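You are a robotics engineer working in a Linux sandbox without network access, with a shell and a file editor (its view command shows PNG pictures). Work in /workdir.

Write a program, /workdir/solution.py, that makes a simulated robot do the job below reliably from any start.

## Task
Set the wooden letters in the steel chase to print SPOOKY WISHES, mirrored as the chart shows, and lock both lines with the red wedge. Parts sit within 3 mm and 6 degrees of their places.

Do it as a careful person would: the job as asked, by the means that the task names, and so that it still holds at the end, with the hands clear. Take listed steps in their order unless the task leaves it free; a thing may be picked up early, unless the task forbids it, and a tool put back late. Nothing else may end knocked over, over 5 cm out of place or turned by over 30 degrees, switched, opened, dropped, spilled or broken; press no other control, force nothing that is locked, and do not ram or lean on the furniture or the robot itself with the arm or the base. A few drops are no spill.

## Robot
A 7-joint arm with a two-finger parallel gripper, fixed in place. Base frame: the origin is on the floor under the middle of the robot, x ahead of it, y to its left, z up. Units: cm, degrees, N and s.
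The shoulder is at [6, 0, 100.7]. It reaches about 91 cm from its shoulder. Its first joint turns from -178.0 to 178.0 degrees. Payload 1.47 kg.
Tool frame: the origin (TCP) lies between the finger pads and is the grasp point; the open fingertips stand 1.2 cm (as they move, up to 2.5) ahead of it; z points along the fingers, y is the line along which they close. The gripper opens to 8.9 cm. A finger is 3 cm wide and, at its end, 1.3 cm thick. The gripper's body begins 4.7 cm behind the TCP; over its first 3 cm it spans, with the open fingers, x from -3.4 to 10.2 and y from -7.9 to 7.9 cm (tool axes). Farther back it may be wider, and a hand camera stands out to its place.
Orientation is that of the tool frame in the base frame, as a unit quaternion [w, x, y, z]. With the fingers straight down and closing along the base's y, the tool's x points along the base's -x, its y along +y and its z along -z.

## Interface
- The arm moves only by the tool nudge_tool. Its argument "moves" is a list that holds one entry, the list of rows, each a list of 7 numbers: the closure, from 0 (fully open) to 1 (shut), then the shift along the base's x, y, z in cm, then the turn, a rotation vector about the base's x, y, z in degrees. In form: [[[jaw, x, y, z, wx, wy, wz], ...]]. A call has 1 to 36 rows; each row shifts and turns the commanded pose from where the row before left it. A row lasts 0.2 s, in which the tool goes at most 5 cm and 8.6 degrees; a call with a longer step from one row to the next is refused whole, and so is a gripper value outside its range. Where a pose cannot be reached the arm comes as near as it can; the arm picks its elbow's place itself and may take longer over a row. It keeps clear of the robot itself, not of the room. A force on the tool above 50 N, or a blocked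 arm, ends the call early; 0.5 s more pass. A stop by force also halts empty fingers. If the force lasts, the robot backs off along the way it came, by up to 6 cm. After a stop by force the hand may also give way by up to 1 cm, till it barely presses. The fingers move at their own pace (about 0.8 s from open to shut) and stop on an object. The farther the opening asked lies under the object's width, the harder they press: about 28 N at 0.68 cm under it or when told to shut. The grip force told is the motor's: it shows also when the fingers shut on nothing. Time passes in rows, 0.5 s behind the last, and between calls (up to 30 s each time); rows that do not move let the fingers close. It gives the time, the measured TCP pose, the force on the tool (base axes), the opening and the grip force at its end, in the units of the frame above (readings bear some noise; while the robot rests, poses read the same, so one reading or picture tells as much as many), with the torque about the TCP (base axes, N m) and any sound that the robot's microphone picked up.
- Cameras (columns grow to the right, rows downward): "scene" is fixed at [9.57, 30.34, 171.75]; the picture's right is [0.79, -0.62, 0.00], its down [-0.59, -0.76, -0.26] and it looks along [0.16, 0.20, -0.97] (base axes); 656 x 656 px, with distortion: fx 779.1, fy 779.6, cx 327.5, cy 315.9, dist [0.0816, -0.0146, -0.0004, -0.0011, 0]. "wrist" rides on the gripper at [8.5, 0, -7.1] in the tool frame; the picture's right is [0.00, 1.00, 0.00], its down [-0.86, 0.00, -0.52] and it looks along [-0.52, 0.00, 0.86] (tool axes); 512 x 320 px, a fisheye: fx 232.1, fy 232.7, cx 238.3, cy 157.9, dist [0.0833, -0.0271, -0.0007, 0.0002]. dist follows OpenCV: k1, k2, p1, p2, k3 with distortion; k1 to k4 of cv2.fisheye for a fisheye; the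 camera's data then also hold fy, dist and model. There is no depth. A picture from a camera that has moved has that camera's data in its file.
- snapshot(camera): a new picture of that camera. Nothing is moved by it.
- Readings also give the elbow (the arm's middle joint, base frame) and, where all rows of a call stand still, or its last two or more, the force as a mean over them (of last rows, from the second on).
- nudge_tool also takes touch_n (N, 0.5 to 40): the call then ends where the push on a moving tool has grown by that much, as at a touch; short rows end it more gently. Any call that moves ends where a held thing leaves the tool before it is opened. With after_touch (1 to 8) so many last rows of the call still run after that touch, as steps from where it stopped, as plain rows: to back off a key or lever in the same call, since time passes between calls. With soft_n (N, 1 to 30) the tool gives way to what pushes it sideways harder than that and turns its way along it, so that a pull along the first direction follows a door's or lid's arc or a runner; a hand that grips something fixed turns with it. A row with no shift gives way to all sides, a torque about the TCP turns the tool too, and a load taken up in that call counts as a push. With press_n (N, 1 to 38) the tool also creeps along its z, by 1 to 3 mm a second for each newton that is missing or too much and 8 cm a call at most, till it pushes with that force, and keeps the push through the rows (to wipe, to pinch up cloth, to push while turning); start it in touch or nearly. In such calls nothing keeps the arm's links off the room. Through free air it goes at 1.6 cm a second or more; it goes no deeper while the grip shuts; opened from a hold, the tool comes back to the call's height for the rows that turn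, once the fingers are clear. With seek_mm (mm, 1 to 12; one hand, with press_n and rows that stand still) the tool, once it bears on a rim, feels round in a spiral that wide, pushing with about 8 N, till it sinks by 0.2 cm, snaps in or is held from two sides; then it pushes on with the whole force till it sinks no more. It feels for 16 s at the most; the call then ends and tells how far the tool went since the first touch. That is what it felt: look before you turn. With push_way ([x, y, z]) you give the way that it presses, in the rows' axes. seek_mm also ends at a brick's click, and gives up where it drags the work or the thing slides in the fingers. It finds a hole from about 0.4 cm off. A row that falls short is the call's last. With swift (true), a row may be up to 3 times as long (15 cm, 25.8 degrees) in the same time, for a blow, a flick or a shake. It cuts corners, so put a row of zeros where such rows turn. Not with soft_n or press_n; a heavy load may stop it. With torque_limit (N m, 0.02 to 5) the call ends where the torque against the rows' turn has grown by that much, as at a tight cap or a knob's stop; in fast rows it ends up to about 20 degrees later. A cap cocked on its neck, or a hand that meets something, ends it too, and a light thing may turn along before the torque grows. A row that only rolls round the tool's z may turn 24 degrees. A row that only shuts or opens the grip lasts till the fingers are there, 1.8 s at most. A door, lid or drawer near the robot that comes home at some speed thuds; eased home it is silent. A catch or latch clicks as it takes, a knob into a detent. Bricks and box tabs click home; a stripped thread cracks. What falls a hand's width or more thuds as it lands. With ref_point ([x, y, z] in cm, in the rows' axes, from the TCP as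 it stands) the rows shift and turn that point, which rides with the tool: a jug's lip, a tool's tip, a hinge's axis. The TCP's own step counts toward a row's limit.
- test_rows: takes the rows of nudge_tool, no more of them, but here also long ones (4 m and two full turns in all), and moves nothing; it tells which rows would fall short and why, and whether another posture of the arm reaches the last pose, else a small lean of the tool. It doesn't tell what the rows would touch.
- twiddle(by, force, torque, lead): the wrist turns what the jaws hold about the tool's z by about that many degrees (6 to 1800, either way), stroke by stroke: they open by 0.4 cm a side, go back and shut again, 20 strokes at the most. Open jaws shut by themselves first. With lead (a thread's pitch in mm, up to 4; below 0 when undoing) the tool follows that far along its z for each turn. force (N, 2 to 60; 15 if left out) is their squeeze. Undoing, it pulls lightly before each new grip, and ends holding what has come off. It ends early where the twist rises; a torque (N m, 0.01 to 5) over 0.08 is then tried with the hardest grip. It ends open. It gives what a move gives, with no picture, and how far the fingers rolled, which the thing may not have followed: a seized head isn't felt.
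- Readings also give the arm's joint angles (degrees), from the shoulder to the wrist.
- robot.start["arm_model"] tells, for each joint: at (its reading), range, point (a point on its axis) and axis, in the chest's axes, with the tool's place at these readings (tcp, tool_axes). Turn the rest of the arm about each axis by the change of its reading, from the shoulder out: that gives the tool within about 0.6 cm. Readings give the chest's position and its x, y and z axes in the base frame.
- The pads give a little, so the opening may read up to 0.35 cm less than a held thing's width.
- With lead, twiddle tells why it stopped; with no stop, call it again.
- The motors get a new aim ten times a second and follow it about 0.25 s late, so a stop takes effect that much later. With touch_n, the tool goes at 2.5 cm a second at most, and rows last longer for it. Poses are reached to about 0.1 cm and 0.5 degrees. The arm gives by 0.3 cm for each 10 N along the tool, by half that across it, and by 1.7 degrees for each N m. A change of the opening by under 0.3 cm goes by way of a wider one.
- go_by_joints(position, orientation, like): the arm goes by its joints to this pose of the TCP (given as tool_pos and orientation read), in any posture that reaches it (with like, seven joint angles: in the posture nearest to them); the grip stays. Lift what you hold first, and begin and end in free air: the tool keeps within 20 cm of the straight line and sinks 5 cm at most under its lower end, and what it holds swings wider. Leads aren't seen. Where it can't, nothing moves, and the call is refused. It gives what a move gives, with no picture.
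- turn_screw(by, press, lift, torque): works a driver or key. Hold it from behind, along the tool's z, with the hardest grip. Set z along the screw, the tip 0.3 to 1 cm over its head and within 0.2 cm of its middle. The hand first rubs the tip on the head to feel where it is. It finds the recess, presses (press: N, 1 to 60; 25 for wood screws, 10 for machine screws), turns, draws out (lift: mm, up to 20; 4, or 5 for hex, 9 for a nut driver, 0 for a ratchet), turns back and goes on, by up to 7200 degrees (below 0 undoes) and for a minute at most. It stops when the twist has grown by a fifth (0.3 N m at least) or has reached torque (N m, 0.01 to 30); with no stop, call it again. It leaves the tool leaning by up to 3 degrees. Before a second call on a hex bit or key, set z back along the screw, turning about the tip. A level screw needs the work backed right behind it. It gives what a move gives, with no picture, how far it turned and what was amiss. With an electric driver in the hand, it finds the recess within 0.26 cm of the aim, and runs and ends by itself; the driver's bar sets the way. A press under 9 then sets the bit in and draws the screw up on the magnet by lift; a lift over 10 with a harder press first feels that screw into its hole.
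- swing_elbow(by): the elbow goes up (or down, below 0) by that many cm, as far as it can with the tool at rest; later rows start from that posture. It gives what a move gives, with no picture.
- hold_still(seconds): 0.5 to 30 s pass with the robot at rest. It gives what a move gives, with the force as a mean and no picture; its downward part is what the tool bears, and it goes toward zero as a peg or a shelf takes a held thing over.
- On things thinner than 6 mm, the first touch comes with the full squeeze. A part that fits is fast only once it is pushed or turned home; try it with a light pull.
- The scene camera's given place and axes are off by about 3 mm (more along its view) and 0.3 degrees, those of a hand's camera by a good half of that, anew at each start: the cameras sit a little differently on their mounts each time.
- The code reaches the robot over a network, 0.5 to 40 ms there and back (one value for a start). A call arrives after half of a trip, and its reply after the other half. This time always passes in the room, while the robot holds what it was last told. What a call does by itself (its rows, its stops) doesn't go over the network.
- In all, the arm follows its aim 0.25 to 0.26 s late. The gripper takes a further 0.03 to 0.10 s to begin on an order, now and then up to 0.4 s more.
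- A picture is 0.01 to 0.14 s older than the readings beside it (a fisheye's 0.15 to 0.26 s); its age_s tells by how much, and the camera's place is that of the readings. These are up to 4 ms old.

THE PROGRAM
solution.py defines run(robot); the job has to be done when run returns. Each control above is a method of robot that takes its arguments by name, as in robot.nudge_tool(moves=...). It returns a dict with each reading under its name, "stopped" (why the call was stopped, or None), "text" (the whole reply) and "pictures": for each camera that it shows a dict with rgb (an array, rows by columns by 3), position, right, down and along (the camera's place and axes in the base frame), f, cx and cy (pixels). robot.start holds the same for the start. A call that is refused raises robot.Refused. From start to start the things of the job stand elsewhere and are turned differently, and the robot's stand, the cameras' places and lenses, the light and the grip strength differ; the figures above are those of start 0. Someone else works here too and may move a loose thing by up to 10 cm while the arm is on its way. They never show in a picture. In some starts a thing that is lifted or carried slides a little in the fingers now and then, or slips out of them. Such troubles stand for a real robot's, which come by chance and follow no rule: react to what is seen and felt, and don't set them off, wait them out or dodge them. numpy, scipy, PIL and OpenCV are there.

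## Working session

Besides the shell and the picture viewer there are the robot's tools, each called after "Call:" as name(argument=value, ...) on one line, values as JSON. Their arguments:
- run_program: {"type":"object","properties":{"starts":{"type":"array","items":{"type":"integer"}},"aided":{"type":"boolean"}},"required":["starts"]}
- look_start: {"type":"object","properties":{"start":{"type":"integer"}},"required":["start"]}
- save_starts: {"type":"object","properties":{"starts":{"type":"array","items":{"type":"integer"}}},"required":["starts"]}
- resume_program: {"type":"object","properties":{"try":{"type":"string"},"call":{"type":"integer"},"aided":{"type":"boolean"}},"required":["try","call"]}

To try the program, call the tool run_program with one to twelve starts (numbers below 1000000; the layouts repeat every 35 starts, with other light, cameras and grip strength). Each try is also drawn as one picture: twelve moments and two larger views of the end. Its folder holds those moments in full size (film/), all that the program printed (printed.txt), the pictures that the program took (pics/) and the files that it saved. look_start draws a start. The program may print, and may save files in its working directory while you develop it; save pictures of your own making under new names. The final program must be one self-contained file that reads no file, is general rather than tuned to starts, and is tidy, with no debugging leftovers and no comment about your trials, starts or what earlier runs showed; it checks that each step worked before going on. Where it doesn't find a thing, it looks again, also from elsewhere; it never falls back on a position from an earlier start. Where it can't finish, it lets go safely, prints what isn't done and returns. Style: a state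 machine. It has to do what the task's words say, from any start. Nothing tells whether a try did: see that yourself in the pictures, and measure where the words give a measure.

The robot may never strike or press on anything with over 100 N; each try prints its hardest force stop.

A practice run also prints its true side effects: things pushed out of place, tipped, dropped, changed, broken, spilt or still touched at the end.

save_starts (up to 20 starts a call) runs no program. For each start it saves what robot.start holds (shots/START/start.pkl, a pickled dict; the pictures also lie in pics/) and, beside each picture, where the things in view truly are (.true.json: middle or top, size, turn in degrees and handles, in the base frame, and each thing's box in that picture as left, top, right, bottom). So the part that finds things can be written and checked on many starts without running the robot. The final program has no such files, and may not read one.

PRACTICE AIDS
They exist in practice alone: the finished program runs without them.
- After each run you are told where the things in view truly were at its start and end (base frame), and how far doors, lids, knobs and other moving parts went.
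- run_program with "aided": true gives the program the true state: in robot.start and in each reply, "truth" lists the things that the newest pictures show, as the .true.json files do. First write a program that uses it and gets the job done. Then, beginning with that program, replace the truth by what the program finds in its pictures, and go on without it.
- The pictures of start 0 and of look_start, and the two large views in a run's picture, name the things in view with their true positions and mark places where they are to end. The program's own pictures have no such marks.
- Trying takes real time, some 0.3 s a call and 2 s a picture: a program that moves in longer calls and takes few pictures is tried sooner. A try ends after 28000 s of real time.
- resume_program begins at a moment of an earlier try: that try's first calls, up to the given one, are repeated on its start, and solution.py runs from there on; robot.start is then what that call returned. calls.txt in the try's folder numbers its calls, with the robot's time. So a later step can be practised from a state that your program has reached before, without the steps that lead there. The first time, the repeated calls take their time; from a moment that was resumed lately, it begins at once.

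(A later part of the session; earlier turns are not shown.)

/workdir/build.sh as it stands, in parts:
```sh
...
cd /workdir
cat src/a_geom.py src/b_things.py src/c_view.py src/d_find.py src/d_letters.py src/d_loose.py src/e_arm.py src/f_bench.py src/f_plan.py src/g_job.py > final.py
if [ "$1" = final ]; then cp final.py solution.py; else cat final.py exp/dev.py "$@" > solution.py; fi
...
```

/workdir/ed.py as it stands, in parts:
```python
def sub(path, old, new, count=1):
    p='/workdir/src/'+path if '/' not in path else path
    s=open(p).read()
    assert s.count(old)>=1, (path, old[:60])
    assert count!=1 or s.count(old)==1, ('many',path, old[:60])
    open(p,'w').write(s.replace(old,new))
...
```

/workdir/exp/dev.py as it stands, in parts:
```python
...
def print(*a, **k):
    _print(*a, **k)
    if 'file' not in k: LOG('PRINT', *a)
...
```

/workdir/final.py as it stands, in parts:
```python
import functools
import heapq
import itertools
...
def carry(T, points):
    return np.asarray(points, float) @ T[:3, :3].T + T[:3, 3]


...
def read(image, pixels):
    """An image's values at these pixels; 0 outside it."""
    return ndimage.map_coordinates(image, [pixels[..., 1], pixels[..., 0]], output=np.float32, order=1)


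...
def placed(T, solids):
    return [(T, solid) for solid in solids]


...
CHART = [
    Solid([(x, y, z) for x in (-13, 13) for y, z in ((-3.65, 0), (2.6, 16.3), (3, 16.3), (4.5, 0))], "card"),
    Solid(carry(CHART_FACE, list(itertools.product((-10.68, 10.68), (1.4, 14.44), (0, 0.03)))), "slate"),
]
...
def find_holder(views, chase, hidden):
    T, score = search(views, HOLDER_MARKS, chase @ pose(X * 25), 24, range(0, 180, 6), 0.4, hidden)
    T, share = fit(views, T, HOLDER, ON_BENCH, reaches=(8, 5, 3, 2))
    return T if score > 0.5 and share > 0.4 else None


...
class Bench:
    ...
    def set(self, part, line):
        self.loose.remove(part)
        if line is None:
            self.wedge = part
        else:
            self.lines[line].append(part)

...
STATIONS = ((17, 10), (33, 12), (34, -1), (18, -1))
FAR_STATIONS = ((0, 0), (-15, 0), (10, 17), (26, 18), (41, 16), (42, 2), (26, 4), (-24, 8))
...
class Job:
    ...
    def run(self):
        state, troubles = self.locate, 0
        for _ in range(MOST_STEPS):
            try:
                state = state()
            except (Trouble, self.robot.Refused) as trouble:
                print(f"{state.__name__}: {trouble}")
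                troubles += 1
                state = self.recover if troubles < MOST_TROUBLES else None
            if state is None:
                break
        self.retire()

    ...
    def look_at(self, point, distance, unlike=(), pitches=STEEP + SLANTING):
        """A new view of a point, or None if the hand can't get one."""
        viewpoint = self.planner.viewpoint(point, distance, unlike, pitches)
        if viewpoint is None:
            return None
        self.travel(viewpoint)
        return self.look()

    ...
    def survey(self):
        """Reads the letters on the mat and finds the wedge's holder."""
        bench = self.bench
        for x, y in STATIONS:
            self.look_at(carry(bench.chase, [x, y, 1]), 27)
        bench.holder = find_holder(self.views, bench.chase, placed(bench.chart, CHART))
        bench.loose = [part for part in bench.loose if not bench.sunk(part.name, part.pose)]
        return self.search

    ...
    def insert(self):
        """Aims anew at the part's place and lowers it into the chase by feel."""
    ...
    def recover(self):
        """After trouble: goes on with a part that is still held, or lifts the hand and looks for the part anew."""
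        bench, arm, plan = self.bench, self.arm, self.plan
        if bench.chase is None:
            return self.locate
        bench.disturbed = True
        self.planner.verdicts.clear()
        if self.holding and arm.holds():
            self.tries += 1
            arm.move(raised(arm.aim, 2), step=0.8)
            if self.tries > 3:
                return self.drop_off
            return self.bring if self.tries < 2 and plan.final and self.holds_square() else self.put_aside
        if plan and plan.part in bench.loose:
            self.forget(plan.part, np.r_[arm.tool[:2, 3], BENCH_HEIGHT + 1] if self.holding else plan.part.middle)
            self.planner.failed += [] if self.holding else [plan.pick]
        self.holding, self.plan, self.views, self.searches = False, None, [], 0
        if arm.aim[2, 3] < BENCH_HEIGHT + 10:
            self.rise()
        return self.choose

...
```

View /workdir/m.png

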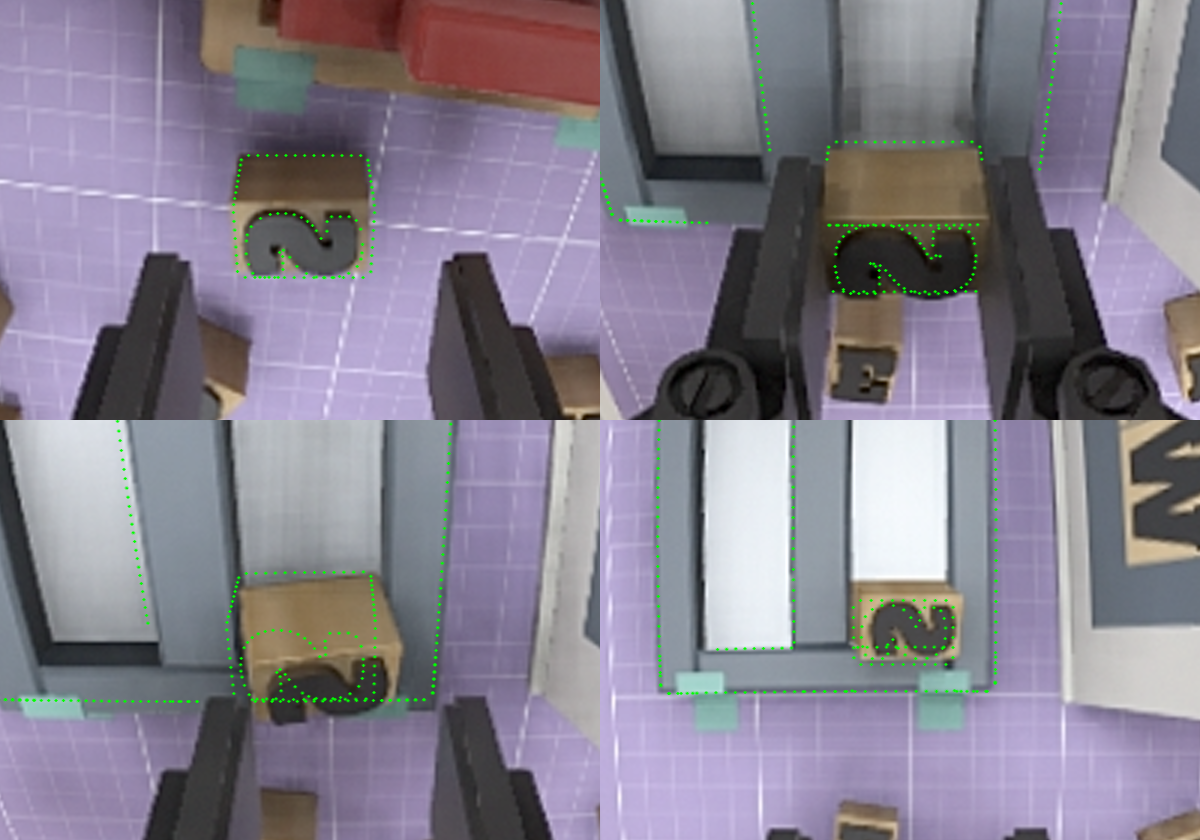

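```bash
cd /workdir && cat src/c_view.py src/d_find.py
```

```text
# ---------------------------------------------------------------- pictures

MAT_HUE = (0.105, 0.285)  # the purple mat's log(R/G) and log(B/G) under white light

# For the edge between an inner and an outer material: a mix of R, G, B that rises outwards.
CONTRAST = {
    ("steel", "bed"): (0.3, 0.5, 0.2),
    ("steel", ""): (1.0, -0.3, 0.0),
    ("steel", "wood"): (1.0, 0.0, -1.0),
    ("slate", "card"): (0.3, 0.5, 0.2),
    ("ink", "wood"): (0.7, 0.3, 0.0),
    **{("wood", outer): (-1.0, 0.0, 1.0) for outer in ("", "bed", "steel")},
    **{("red", outer): (-1.0, 1.0, 0.0) for outer in ("", "bed", "steel", "wood")},
    **{("finger", outer): (0.3, 0.5, 0.2) for outer in ("", "bed")},
}


def ramp(x, low, high):
    return np.clip((x - low) / (high - low), 0, 1)


def camera_of(picture):
    axes = np.column_stack([picture["right"], picture["down"], picture["along"]])
    return pose(picture["position"], Rotation.from_matrix(axes).as_matrix())


class View:
    """A picture, white-balanced on the mat, with its camera and the hand that shows in it."""

    def __init__(self, picture, camera, tool=None, opening=WIDEST):
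        self.lens = {key: picture[key] for key in ("f", "fy", "cx", "cy", "dist", "model")}
        self.camera, self.tool, self.opening = camera, tool, opening
        self.hand = [] if tool is None else placed(tool, hand_shape(round(opening, 2)))
        rgb = np.asarray(picture["rgb"], np.float32)
        smooth = cv2.GaussianBlur(rgb, (0, 0), 0.7) + 6
        a, b = np.log(smooth[..., 0] / smooth[..., 1]), np.log(smooth[..., 2] / smooth[..., 1])
        grey = smooth.mean(2)
        purple = (a + b > 0.24) & (b > 0.1) & (a < 0.45) & (grey > 0.35 * np.percentile(grey, 90))
        cast_a = cast_b = 0.0
        brightness = np.percentile(grey, 75)
        if purple.mean() > 0.01:
            cast_a, cast_b = np.median(a[purple]) - MAT_HUE[0], np.median(b[purple]) - MAT_HUE[1]
            brightness = np.median(grey[purple])
        a, b, grey = a - cast_a, b - cast_b, grey / brightness
        self.rgb = rgb * np.float32(np.exp([-cast_a, 0, -cast_b]) * 150 / brightness)
        red = ramp(a, 0.4, 0.7)
        mat = ramp(a + b, 0.18, 0.3) * ramp(b, 0.1, 0.2) * (1 - red)
        wood = ramp(a - b + 0.08 * np.minimum(grey, 1), 0.23, 0.36) * ramp(-b, 0.04, 0.12) * ramp(grey, 0.15, 0.3) * (1 - red)
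        steel = ramp(b - a, 0.1, 0.18) * ramp(-a, 0.0, 0.06) * ramp(grey, 0.15, 0.25)
        plain = (1 - red) * (1 - mat) * (1 - wood)
        self.colours = dict(red=red, mat=mat, wood=wood, steel=steel, ink=plain * ramp(grey, 0.8, 0.6),
                            pale=plain * (1 - steel) * ramp(grey, 0.6, 0.9))
        border = ndimage.binary_opening(rgb.max(2) < 4, iterations=2)
        self.lit = ndimage.binary_erosion(~border, iterations=3)

    @property
    def eye(self):
        return self.camera[:3, 3]

    def project(self, points):
        x, y, z = np.moveaxis(carry(inv(self.camera), points), -1, 0)
        lens, k = self.lens, self.lens["dist"]
        if lens["model"] == "fisheye":
            radius = np.hypot(x, y) + 1e-9
            angle = np.arctan2(radius, z)
            scale = angle * np.polyval([*k[3::-1], 1], np.minimum(angle, 1.4) ** 2) / radius
        else:
            z = np.maximum(z, 1e-3)
            scale = np.polyval([k[1], k[0], 1], np.minimum((x * x + y * y) / z ** 2, 1)) / z
        return np.stack([lens["f"] * x * scale + lens["cx"], lens["fy"] * y * scale + lens["cy"]], -1)

    def sample(self, image, points):
        return read(image, self.project(points))

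    def pixel_size(self, point):
        return np.linalg.norm(point - self.eye) / self.lens["f"]

    def cover(self, scene):
        """The pixels that these solids fill."""
        mask = np.zeros(self.lit.shape, np.uint8)
        for T, solid in scene:
            ring = cv2.convexHull(np.int32(16 * self.project(carry(T, solid.corners))))
            cv2.fillConvexPoly(mask, ring, 1, shift=4)
        return mask > 0

    def clear(self, scene=()):
        """The pixels that neither the hand nor these solids hide."""
        return self.lit & ~ndimage.binary_dilation(self.cover(self.hand + list(scene)), iterations=2)


def search(views, marks, around, span, yaws, step, hidden=()):
    """Slides and turns coloured marks over the bench; gives the best pose and the share that agrees.

    marks holds groups of (colour, points in the thing's frame); each group counts the same.
    """
    reach = int(max(np.hypot(*points[:, :2].T).max() for _, points in marks) / step) + 1
    half = (int(span / step) + reach + 0.25) * step
    clear = [view.clear(hidden) for view in views]
    layers = {}
    for colour, points in marks:
        for z in set(points[:, 2].round(1)):
            plane = carry(around, grid((-half, half), (-half, half), z, step))
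            pixels = [view.project(plane) for view in views]
            seen = sum(read(mask, at) for mask, at in zip(clear, pixels))
            found = sum(read(view.colours[colour] * mask, at) for view, mask, at in zip(views, clear, pixels))
            layers[colour, z] = (found + 0.05) / (seen + 0.2)
    size, best = len(plane) - 2 * reach, (-1.0, None)
    for yaw in yaws:
        score = np.zeros((size, size), np.float32)
        for colour, points in marks:
            cells = np.rint(carry(spin(Z * yaw), points)[:, :2] / step).astype(int) + reach
            for (i, j), z in zip(cells, points[:, 2].round(1)):
                score += layers[colour, z][j:j + size, i:i + size] / (len(points) * len(marks))
        row, column = np.unravel_index(score.argmax(), score.shape)
        if score[row, column] > best[0]:
            place = step * (np.array([column, row]) - (size - 1) / 2)
            best = (float(score[row, column]), around @ level([*place, 0], yaw))
    return best[1], best[0]


def glyph_edges(letter, eye, step):
    """Points on the border of a raised letter as seen from eye, and the outward direction at each."""
    points, outward = [], []
    for index, ring in enumerate(GLYPHS[letter]):
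        sense = np.sign(cv2.contourArea(np.float32(ring), oriented=True)) * (-1 if index else 1)
        for a, b in zip(ring, np.roll(ring, -1, 0)):
            count = int(np.linalg.norm(b - a) / step + 0.3)
            away = sense * np.cross([*(b - a), 0], Z)
            z = SHOULDER if away @ (eye - [*a, SHOULDER]) > 0 else TYPE_HIGH
            normal = unit(np.cross([*(b - a), 0], [*a, z] - eye))
            for k in range(count):
                points.append([*(a + (b - a) * (k + 0.5) / count), z])
                outward.append(normal * np.sign(normal @ away))
    return np.array(points), np.array(outward)


def visible_edges(view, T, solids, letter, others):
    """The edges of a body that should show: points and outward directions in its frame, and colour mixes."""
    eye, own_eye = view.eye, carry(inv(T), view.eye)
    pixel = view.pixel_size(T[:3, 3])
    scene = placed(T, solids) + list(others) + view.hand
    edges = [(*solid.outline(own_eye, 3 * pixel), solid) for solid in solids]
    points, outward = (np.concatenate([edge[i] for edge in edges]) for i in (0, 1))
    inner = np.concatenate([[solid.material] * len(p) for p, _, solid in edges])
    P, N = carry(T, points), outward @ T[:3, :3].T
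    material, depth = cast(scene, eye, np.concatenate([P - 0.02 * N, P + 0.03 * N, P + 2.5 * pixel * N]))
    (within, near, far), depth = material.reshape(3, -1), depth[:len(P)]
    own_depth = np.concatenate([solid.entry(own_eye, unit(p - 0.02 * n - own_eye)) for p, n, solid in edges])
    shows = (within == inner) & (near == far) & (depth > own_depth - 0.01)
    mixes = np.array([CONTRAST.get(pair, (0, 0, 0)) for pair in zip(inner, near)]).reshape(-1, 3) * shows[:, None]
    if letter in GLYPHS and own_eye[2] > TYPE_HIGH + 0.3 * np.linalg.norm(own_eye):
        p, n = glyph_edges(letter, own_eye, 2.5 * pixel)
        shows = cast(scene, eye, carry(T, p))[1] > np.linalg.norm(p - own_eye, axis=1) - 0.1
        points, outward = np.r_[points, p], np.r_[outward, n]
        mixes = np.r_[mixes, np.outer(shows, CONTRAST["ink", "wood"])]
    keep = mixes.any(1) & (view.sample(view.lit, carry(T, points)) > 0.99)
    return points[keep], outward[keep], mixes[keep]


def edge_offsets(view, P, N, mixes, reach):
    """How many pixels outwards each edge lies in the picture, whether it was found, and pixels to a cm."""
    at = view.project(P)
    along = unit(view.project(P + 0.01 * np.cross(N, unit(P - view.eye))) - at)
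    across = along[:, ::-1] * [1, -1]
    scale = ((view.project(P + 0.01 * N) - at) * across).sum(1) / 0.01
    across *= np.sign(scale)[:, None]
    steps = np.arange(-reach - 1, reach + 1.01, 0.25)
    pixels = at[:, None, None] + steps[:, None, None] * across[:, None, None] \
        + np.array([-0.8, 0, 0.8])[:, None] * along[:, None, None]
    profile = sum(read(view.rgb[..., c], pixels).mean(2) * mixes[:, c, None] for c in range(3))
    slope = 4 * ndimage.gaussian_filter1d(profile, 2.5, axis=1, order=1)
    peak = slope[:, 4:-4].argmax(1) + 4
    before, top, after = (slope[np.arange(len(P)), peak + k] for k in (-1, 0, 1))
    offset = steps[peak] + 0.25 * np.clip((before - after) / (2 * (before - 2 * top + after) - 1e-9), -1, 1)
    return offset, (top > 2.0) & (top >= before) & (top >= after), abs(scale)


def fit(views, T, solids, spread, others=(), letter=None, axes=None, reaches=(5, 3, 2, 2)):
    """Moves a body till its edges lie on those in the pictures; gives its pose and the share that do.

    spread is how far it may be off: three shifts (cm) and three turns (degrees), along and about
    the base's axes or the given ones.
    """
    frame = pose(T[:3, 3], None if axes is None else axes[:3, :3])
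    own, total, spread = inv(frame) @ T, np.zeros(6), np.maximum(spread, 1e-4)
    share = 0.0
    for turn, reach in enumerate(reaches):
        if turn % 2 == 0:
            edges = [visible_edges(view, T, solids, letter, others) for view in views]
        rows, offsets, count = [np.zeros((0, 6))], [np.zeros(0)], 0
        for view, (points, outward, mixes) in zip(views, edges):
            if len(points):
                P, N = carry(T, points), outward @ T[:3, :3].T
                offset, found, scale = edge_offsets(view, P, N, mixes, reach)
                lever = np.radians(np.cross(P - T[:3, 3], N))
                rows.append((np.c_[N @ frame[:3, :3], lever @ frame[:3, :3]] * scale[:, None])[found])
                offsets.append(offset[found])
                count += len(points)
        J, miss = np.concatenate(rows) * spread, np.concatenate(offsets)
        if len(miss) < 10:
            return T, 0.0
        change = np.zeros(6)
        for width in np.geomspace(reach / 2, 0.4, 6):
            weighted = J.T / (1 + ((miss - J @ change) / width) ** 2) / 0.7 ** 2
            change = np.linalg.solve(weighted @ J + np.eye(6), weighted @ miss - total / spread)
        total += change * spread
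        T = frame @ pose(total[:3]) @ spin(total[3:]) @ own
        share = np.sum(abs(miss - J @ change) < 0.8) / count
    return T, share


# ---------------------------------------------------------------- finding things

def ring(x, y, z, step):
    """Points round a level rectangle with these half sides."""
    inner = grid((-x, x), (-y, y), z, step)
    sides = [inner[0] * [1, 0, 1] + s * y * Y for s in (-1, 1)] + [inner[:, 0] * [0, 1, 1] + s * x * X for s in (-1, 1)]
    return np.concatenate(sides)


def on_chart(*patches):
    return carry(CHART_FACE, np.concatenate([patch(xs, ys, 0, 2.0) for xs, ys in patches]))


CHASE_MARKS = (
    ("steel", ring(7.6, 4.45, RIM, 1.2)),
    ("steel", patch((-4.5, 6.6), (0, 0), RIM, 1.0)),
    ("pale", np.concatenate([patch((-5.5, 5.5), (y, y), 1.0, 1.0) for y, _ in LINES])),
    ("pale", patch((-6.1, -6.1), (-0.5, 0.5), 1.0, 0.5)),
    ("mat", ring(9.8, 6.2, 0.5, 1.5)),
)
CHART_MARKS = (
    ("steel", on_chart(((-9, 9), (2.2, 2.2)), ((-6, 8), (7.8, 7.8)), ((9.8, 9.8), (2.2, 13.4)))),
    ("steel", on_chart(((-9, 9), (13.5, 13.5)), ((-9.9, -9.9), (2.2, 13.4)))),
    ("red", on_chart(((-8, -8), (3.8, 11.9)))),
    ("pale", on_chart(((-11.8, -11.8), (2.2, 13.4)), ((11.8, 11.8), (2.2, 13.4)), ((-10, 10), (0.7, 0.7)))),
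)
HOLDER_MARKS = (
    *(("wood", patch((x, x), (-2.4, 2.4), 1.7, 0.6)) for x in (-1.45, 1.45)),
    *(("wood", patch((-0.8, 0.8), (y, y), 1.7, 0.4)) for y in (-4.5, 4.5)),
    ("mat", ring(2.9, 5.8, 0.5, 1.0)),
)
ON_BENCH = (1, 1, 0, 0, 0, 5)


def find_mat(views):
    """The middle and heading of the mat within reach, or None."""
    plane = grid((-85, 95), (-90, 90), BENCH_HEIGHT, 1.0)
    purple = np.max([view.sample(view.colours["mat"] * view.lit, plane) for view in views], 0) > 0.6
    purple = ndimage.binary_closing(ndimage.binary_opening(purple), iterations=5)
    labels, count = ndimage.label(ndimage.binary_opening(purple, iterations=3))
    if not count:
        return None
    nearness = np.linalg.norm(plane - views[0].eye, axis=2) ** -3 * (np.hypot(*plane[..., :2].T).T < 85)
    points = plane[labels == 1 + ndimage.sum(nearness, labels, range(1, count + 1)).argmax()]
    middle, (length, width), heading = cv2.minAreaRect(np.float32(points[:, :2]))
    return level([*middle, BENCH_HEIGHT], heading + 90 * (length < width)) if len(points) > 200 else None


def find_chase(views, mat):
    T, score = search(views, CHASE_MARKS, mat, 40, range(0, 360, 5), 0.5)
    T, share = fit(views, T, CHASE, ON_BENCH, reaches=(7, 5, 3, 2))
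    return T if score > 0.6 and share > 0.45 else None


def find_chart(views, chase):
    T, score = search(views, CHART_MARKS, chase @ pose(Y * 12), 22, range(-60, 61, 4), 0.5)
    T, share = fit(views, T, CHART, ON_BENCH, reaches=(8, 5, 3, 2))
    return T if score > 0.5 and share > 0.45 else None


def find_holder(views, chase, hidden):
    T, score = search(views, HOLDER_MARKS, chase @ pose(X * 25), 24, range(0, 180, 6), 0.4, hidden)
    T, share = fit(views, T, HOLDER, ON_BENCH, reaches=(8, 5, 3, 2))
    return T if score > 0.5 and share > 0.4 else None
```

```bash
cd /workdir && cat src/d_letters.py src/d_loose.py
```

```text
# ---------------------------------------------------------------- reading the letters

def on_face(letter, points, margin):
    return (abs(points[..., 0]) < WIDTHS[letter] / 2 + margin) & (abs(points[..., 1]) < BODY / 2 + margin)


@functools.cache
def stencils(size, step):
    """Every letter at every 15 degrees: names, where its face lies, and its normalised brightness."""
    names, masks, faces = list(itertools.product(GLYPHS, range(0, 360, 15))), [], []
    cells = patch(*[(-size * step / 2 + 0.01, size * step / 2 - 0.01)] * 2, 0, step)
    for letter, yaw in names:
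        own = carry(spin(-Z * yaw), cells)
        masks.append(on_face(letter, own, 0.2))
        face = -read(cv2.GaussianBlur(glyph_image(letter), (0, 0), 3), (own - CANVAS[0, 0]) / 0.04)
        faces.append(unit((face - face[masks[-1]].mean()) * masks[-1]))
    return names, np.float32(masks), np.float32(faces)


def match_letter(view, letter, T, margin=0.15):
    """Slides and turns a block till its letter lies on the picture; gives the pose and the correlation.

    So much of a margin round the block's face is compared too.
    """
    eye = carry(inv(T), view.eye) - Z * TYPE_HIGH
    slant = eye[:2] / eye[2] / 0.04
    sweep = lambda image, depths: np.max([cv2.warpAffine(image, np.c_[np.eye(2), depth * slant], image.shape)
                                          for depth in depths], 0)
    ink = sweep(glyph_image(letter), np.linspace(0, TYPE_HIGH - SHOULDER, 3))
    body = sweep(np.float32(on_face(letter, CANVAS, 0)), np.linspace(TYPE_HIGH - SHOULDER, 1.2, 5))
    blur = 1.1 * view.pixel_size(carry(T, Z * TYPE_HIGH)) / 0.04
    ink, outside = (cv2.GaussianBlur(image, (0, 0), blur) for image in (ink, 1 - np.maximum(ink, body)))
    dy, dx = np.gradient(ink, 0.04)
    used = on_face(letter, CANVAS, margin) & (np.indices(ink.shape) % 2 == 0).all(0)
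    swing = np.radians(CANVAS[..., 0] * dy - CANVAS[..., 1] * dx)
    layers = (ink, 1 - ink - outside, outside, ndimage.laplace(ink), dx, dy, swing)
    basis = np.column_stack([layer[used] for layer in layers])
    solver = np.linalg.pinv(basis)
    for _ in range(7):
        weights = solver @ view.sample(view.rgb[..., 0], carry(T, CANVAS[used]))
        x, y, turn = np.clip(weights[4:] / max(weights[1] - weights[0], 10), [-0.2, -0.2, -6], [0.2, 0.2, 6])
        T = T @ level([x, y, 0], turn)
    R, G, B = (view.sample(view.rgb[..., c], carry(T, CANVAS[used])) for c in range(3))
    seen, flat = np.c_[R, R - B, R - G], basis[:, :4]
    weights = np.linalg.lstsq(flat, seen, rcond=None)[0]
    x, y = CANVAS[used, :2].T * (flat @ weights)[:, 0]
    shaded = np.c_[flat, x, y]
    unexplained = seen - shaded @ np.linalg.lstsq(shaded, seen, rcond=None)[0]
    agree = np.sqrt(max(0, 1 - unexplained.var(0).sum() / (seen.var(0).sum() + 1e-6)))
    black, wood = weights[:2] / max(weights[1, 0], 30)
    inked = black[0] < 0.75 and abs(black[1]) < 0.14 and abs(black[2]) < 0.08 and 0.16 < wood[1] < 0.6
    return T, float(agree * inked)


def stands(view, letter, T, others):
    """Whether a picture shows a block's edges where they would be in this pose."""
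    return fit([view], T, SHAPES[letter], (0.1, 0.1, 0, 0, 0, 1), others, letter, reaches=(3, 2))[1] > 0.6


def read_block(view, T):
    """The letter that an upright block near this pose shows best, as score, letter and pose."""
    tries = [(*match_letter(view, letter, T @ spin(Z * turn), 0), letter)
             for letter in GLYPHS for turn in range(0, 360, 90)]
    T, score, letter = max(tries, key=lambda found: found[1])
    return score, letter, T


def find_letters(view, clear, middle, span, size=25, step=0.16):
    """The blocks that stand upright round a point and at its height, each as score, letter and pose."""
    plane = middle + grid((-span, span), (-span, span), TYPE_HIGH, step)
    pixels = view.project(plane)
    bright = read(view.rgb[..., 0], pixels)
    wood = ndimage.uniform_filter(read(view.colours["wood"], pixels), 23)
    dark = ndimage.uniform_filter(bright, 11) < 0.97 * ndimage.uniform_filter(bright, 23)
    whole = ndimage.minimum_filter(read(clear, pixels), 15, mode="constant") > 0.9
    rows, columns = np.nonzero((wood > 0.04) & dark & whole)
    patches = np.lib.stride_tricks.sliding_window_view(np.pad(bright, size // 2), (size, size))
    patches = patches[rows, columns].reshape(-1, size * size) - 128
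    names, masks, faces = stencils(size, step)
    spread = patches ** 2 @ masks.T - (patches @ masks.T) ** 2 / masks.sum(1)
    scores = patches @ faces.T / np.sqrt(spread + 40 * masks.sum(1))
    places, best, blocks = plane[rows, columns] - Z * TYPE_HIGH, scores.max(1, initial=0), []
    while best.max(initial=0) > 0.55:
        near = np.linalg.norm(places - places[best.argmax()], axis=1) < 1.2
        best[near] = 0
        tries = [(*match_letter(view, names[k][0], level(places[near][scores[near, k].argmax()], names[k][1])),
                  names[k][0]) for k in np.argsort(-scores[near].max(0))[:10]]
        T, score, letter = max(tries, key=lambda found: found[1])
        if score > 0.78:
            best[on_face(letter, carry(inv(T), places), 0.4)] = 0
            blocks.append((score, letter, T))
    return blocks


# ---------------------------------------------------------------- parts in any position

@functools.cache
def points_of(name):
    return np.concatenate([solid.surface(0.4) for solid in SHAPES[name]])


def middle_of(name):
    return Z * points_of(name)[:, 2].max() / 2


def colour_of(name):
    return SHAPES[name][0].material


def lying(name, turn, point):
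    """The pose of a part that is turned so and rests with its middle over this point."""
    T = turn @ pose(-middle_of(name))
    return pose(point - Z * carry(T, points_of(name))[:, 2].min()) @ T


def stray_colour(view, colour, known):
    """Where a picture shows this colour and no known thing accounts for it."""
    owners = [(T, solid) for T, solid in known if solid.material in (colour, "card")]
    return view.colours[colour] * view.clear(owners)


def stray_spots(view, colour, known, step=0.25):
    """The places on the bench where something unknown of this colour lies."""
    span = min(32.0, 1.3 * (view.eye[2] - BENCH_HEIGHT))
    plane = view.eye * [1, 1, 0] + grid((-span, span), (-span, span), BENCH_HEIGHT + 1.4, step)
    stray = view.sample(stray_colour(view, colour, known), plane) > 0.5
    labels, count = ndimage.label(ndimage.binary_opening(ndimage.binary_closing(stray, iterations=4), iterations=2))
    blobs = [plane[labels == label + 1] for label in range(count)]
    return [blob.mean(0) for blob in sorted(blobs, key=len, reverse=True) if 1.5 < len(blob) * step ** 2 < 60]


def fills(view, name, T, others):
    """The share of a part's open outline in which a picture shows its colours."""
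    points = carry(T, 0.8 * points_of(name) + 0.2 * middle_of(name))
    open_ = cast(others + view.hand, view.eye, points)[1] > np.linalg.norm(points - view.eye, axis=1)
    colours = view.colours[colour_of(name)] + view.colours["ink"] * (name != WEDGE)
    return view.sample(colours, points[open_]).mean() if open_.any() else 1.0


def backdrop(view, point):
    """The dark areas of a picture that are too large for a part at this point, such as the floor."""
    size = int(1.8 / view.pixel_size(point)) * 2 + 1
    dark = cv2.medianBlur(np.uint8((view.rgb[..., 0] < 105) & (view.colours["mat"] < 0.5)), 7)
    return cv2.morphologyEx(dark, cv2.MORPH_OPEN, cv2.getStructuringElement(cv2.MORPH_ELLIPSE, (size, size)))


class Sight:
    """What some pictures show round one point, to be compared with a part in a given pose."""

    def __init__(self, views, name, point, known, margin=1.0):
        self.name, self.point, self.obstacles, self.samples = name, point, Obstacles(known), []
        self.size = np.linalg.norm(points_of(name) - middle_of(name), axis=1).max()
        colour, half = colour_of(name), self.size + margin
        for view in views:
            facing = pose(point, Rotation.align_vectors([view.eye - point], [Z])[0].as_matrix())
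            targets = carry(facing, patch((-half, half), (-half, half), 0, half / 20))
            targets = targets[view.sample(view.lit, targets) > 0.9]
            material, behind = cast(known + view.hand, view.eye, targets)
            images = (view.colours[colour], view.colours["ink"], view.rgb[..., 0], stray_colour(view, colour, known))
            near = np.where(material == "", 1 - view.sample(backdrop(view, point), targets), 1)
            own, ink, red, stray = (view.sample(image, targets) * near for image in images)
            dark = ramp(red, 65, 40) * own * (name != WEDGE)  # ink in the shade takes on the wood's hue
            own, ink = own - 0.7 * dark, ink * (name != WEDGE) + dark
            explained = np.select([material == colour, material == "ink", material == "", np.isin(material, ON_CHART)],
                                  [own, 1 - own, 1 - own - ink, 1], 1 - own)
            open_ = np.maximum(1 - explained, 0.4)
            self.samples.append((view.eye, targets, behind, own - explained, ink - explained, open_, stray))

    def centre(self):
        """The point where the things that nothing known accounts for line up in all the pictures."""
        points = np.concatenate([patch((-3, 3), (-3, 3), z, 0.4) for z in np.arange(0.6, 5, 0.4)])
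        points += [*self.point[:2], BENCH_HEIGHT]
        support = -0.01 * points[:, 2]
        for eye, targets, _, own, ink, *_ in self.samples:
            gain = np.maximum(own, ink)
            rays = (targets - eye)[gain > 0.2]
            off = (rays ** 2).sum(1) - (unit(points - eye) @ rays.T) ** 2
            support += np.log(1 + np.exp(-off / self.size ** 2 * 1.5) @ gain[gain > 0.2])
        return points[support.argmax()]

    def compare(self, T):
        """How much more of the pictures a part in this pose accounts for, and how much there is to account for."""
        gain, extent = 0.0, 5.0
        for eye, targets, behind, own, ink, open_, stray in self.samples:
            material, depth = cast(placed(T, SHAPES[self.name]), eye, targets)
            shows = depth < behind
            gain += np.where(material == "ink", ink, own)[shows].sum()
            extent += np.where(shows, open_, stray).sum()
        return gain, extent

    def likeness(self, T):
        return np.divide(*self.compare(T))

    def merit(self, T):
        """The gain, less for a part that floats or sinks into something."""
        gap = self.obstacles.clearance(carry(T, points_of(self.name)))
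        return self.compare(T)[0] * (1 - 0.2 * max(0.0, abs(gap) - 0.1))

    def settle(self, T, steps, effort):
        """Shifts and turns a part, at first by these steps, to where it fits the pictures best."""
        moves, frame = np.diag(steps)[np.flatnonzero(steps)], pose(carry(T, middle_of(self.name)))

        def moved(amounts):
            return frame @ pose(amounts @ moves[:, :3]) @ spin(amounts @ moves[:, 3:]) @ inv(frame) @ T

        simplex = np.eye(len(moves) + 1)[:, 1:]
        return moved(optimize.minimize(lambda amounts: -self.merit(moved(amounts)), simplex[0], method="Nelder-Mead",
                                       options=dict(initial_simplex=simplex, maxfev=effort, xatol=0.1, fatol=2)).x)


def laid_flat(name, T, obstacles):
    """The pose with the nearest face down, resting on whatever lies under the part."""
    up = T[:3, :3] @ nearest_axis(T[2, :3])
    turn = pose(rotation=Rotation.align_vectors([Z], [up])[0].as_matrix() @ T[:3, :3])
    T = lying(name, turn, np.r_[carry(T, middle_of(name))[:2], BENCH_HEIGHT])
    core = carry(T, middle_of(name)) + (carry(T, points_of(name)) - carry(T, middle_of(name))) * [0.7, 0.7, 1]
    height = next(z for z in np.arange(0, 30, 0.05) if obstacles.clearance(core + Z * z) > -0.03)
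    return raised(T, height)


def find_loose(views, name, spot, known):
    """How a part lies near this spot, flat on a face or leaning; gives likeness and pose."""
    middle = Sight(views, name, spot, known, margin=3).centre()
    sight = Sight(views, name, middle, known, margin=1.5)
    ups = [up for up in itertools.product((-1, 0, 1), repeat=3)
           if 0 < np.abs(up).sum() < 3 and (name not in EITHER_WAY or up[:2] >= (0, 0))]
    poses = [level(middle, yaw) @ pose(rotation=Rotation.align_vectors([Z], [up])[0].as_matrix()) @ pose(-middle_of(name))
             for up in ups for yaw in range(0, 360, 20)]
    for count, steps, effort in ((20, (0.5, 0.5, 0.5, 0, 0, 0), 20), (8, (0.4, 0.4, 0.4, 15, 15, 15), 100),
                                 (4, (0.3, 0.3, 0.3, 10, 10, 10), 150)):
        poses = [sight.settle(T, steps, effort) for T in sorted(poses, key=sight.merit)[-count:]]
    best = max(poses, key=sight.merit) @ pose(middle_of(name))
    alike = [best @ pose(rotation=turn) @ pose(-middle_of(name)) for turn in Rotation.create_group("O").as_matrix()]
    poses += [sight.settle(T, (0.2, 0.2, 0.2, 5, 5, 5), 80) for T in sorted(alike, key=sight.merit)[-4:]]
    flats = [sight.settle(laid_flat(name, T, sight.obstacles), (0.3, 0.3, 0, 0, 0, 8), 50) for T in poses]
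    leaning, flat = max(poses, key=sight.merit), max(flats, key=sight.merit)
    alone = sight.obstacles.distance(carry(leaning, points_of(name))) > 0.6
    if alone or sight.merit(flat) > 0.95 * sight.merit(leaning):
        T = fit(views, flat, SHAPES[name], (0.3, 0.3, 0, 0, 0, 4), known, name, reaches=(3, 2))[0]
    else:
        T = fit(views, leaning, SHAPES[name], (0.2, 0.2, 0.2, 5, 5, 5), known, name, reaches=(3, 2))[0]
    return sight.likeness(T), T
```

```bash
cd /workdir && python - <<'E'
from ed import *
sub('src/a_geom.py','import functools\n','''"""Sets the wooden letters in the chase to print SPOOKY WISHES and locks both lines with the red wedge.

The hand camera finds the chase, the chart and the wedge's holder, and reads the letters. Each part is confirmed
from close by, gripped, lowered into its line by feel, slid home and checked in a new picture. A part that has been
moved, has slipped or does not stand in its place is looked for again, stood upright if need be, and set anew.
Job, at the end of the file, is the state machine. Poses are 4 x 4 matrices; units are cm, degrees and N.
"""
import functools
''')
sub('src/g_job.py','''        for x, y in STATIONS:
            self.look_at(carry(bench.chase, [x, y, 1]), 27)
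        bench.holder = find_holder(self.views, bench.chase, placed(bench.chart, CHART))
''','''        for stations in (STATIONS, FAR_STATIONS):
            if bench.holder is None:
                for x, y in stations:
                    self.look_at(carry(bench.chase, [x, y, 1]), 27)
                bench.holder = find_holder(self.views, bench.chase, placed(bench.chart, CHART))
''')
sub('src/g_job.py','''            except (Trouble, self.robot.Refused) as trouble:
                print(f"{state.__name__}: {trouble}")''','''            except Exception as trouble:  # a failed check, a refused call or a picture that can't be made out
                print(f"{state.__name__}: {trouble}")''')
sub('src/g_job.py','''        if bench.chase is None:
            return self.locate
''','''        if bench.chase is None:
            return self.locate
        if bench.holder is None and not self.searches and plan is None:
            return self.survey
''')
E
python - <<'E'
import sys
sys.path.insert(0,'/workdir')
from ed import *
sub('/workdir/src/g_job.py','''        if bench.holder is None and not self.searches and plan is None:
            return self.survey
''','')
E
./build.sh; awk 'length>120{print FILENAME":"FNR": "length": "$0}' src/*.py; python - <<'E'
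import ast,re,collections
s=open('/workdir/final.py').read(); t=ast.parse(s)
names=[]
for n in ast.walk(t):
    if isinstance(n,(ast.FunctionDef,ast.ClassDef)): names.append(n.name)
for n in t.body:
    if isinstance(n,ast.Assign): names+=[x.id for tg in n.targets for x in ast.walk(tg) if isinstance(x,ast.Name)]
    if isinstance(n,(ast.Import,ast.ImportFrom)): names+=[a.asname or a.name for a in n.names]
print([n for n in set(names) if len(re.findall(r'\b'+n+r'\b',s))<2])
attrs=collections.Counter(n.attr for n in ast.walk(t) if isinstance(n,ast.Attribute) and isinstance(n.ctx,ast.Load))
print({n.attr for n in ast.walk(t) if isinstance(n,ast.Attribute) and isinstance(n.ctx,ast.Store) and not attrs[n.attr]})
for f in ast.walk(t):
    if isinstance(f,ast.FunctionDef):
        st={n.id for n in ast.walk(f) if isinstance(n,ast.Name) and isinstance(n.ctx,ast.Store)}|{a.arg for a in f.args.args}
        ld={n.id for n in ast.walk(f) if isinstance(n,ast.Name) and isinstance(n.ctx,ast.Load)}
        u=st-ld-{'_','self'}
        if u: print(f.name,u)
E
```

```text
1948 final.py
src/b_things.py:139: 125:     return [box((-2.6, 2.6), (-5.3, 5.3), (-9, -4.4), "link")] + mirrored(1.8, moving, "link") + mirrored(1.0, outer, "link")
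src/c_view.py:48: 126:         wood = ramp(a - b + 0.08 * np.minimum(grey, 1), 0.23, 0.36) * ramp(-b, 0.04, 0.12) * ramp(grey, 0.15, 0.3) * (1 - red)
src/d_loose.py:133: 122:     poses = [level(middle, yaw) @ pose(rotation=Rotation.align_vectors([Z], [up])[0].as_matrix()) @ pose(-middle_of(name))
src/f_bench.py:129: 124:         return not self.disturbed or gap > (0.8 if found.on_mat else -0.25) and stands(view, found.name, found.pose, others)
src/f_plan.py:96: 122:         key = tuple(np.rint(np.concatenate([np.r_[T[:3, 3] / 3, T[:3, :3].ravel() * 8] for T in (self.arm.aim, *stops)])))
src/f_plan.py:134: 121:         return min((self.crowding(obstacles, plan.pick, width + spare, 0.4) + 0.5 * (1.4 - spare) + tried, width + spare)
src/f_plan.py:179: 126:         cost = needed - room + 0.3 * np.maximum(abs(stretch - 53) - 7, 0) + 0.02 * np.linalg.norm(spots - part.middle, axis=1)
src/g_job.py:215: 123:         if hidden and not ((view := self.look_down_on(part)) and self.confirm(view, part)) or part not in self.bench.loose:
[]
{'force'}
material_at {'points'}
```

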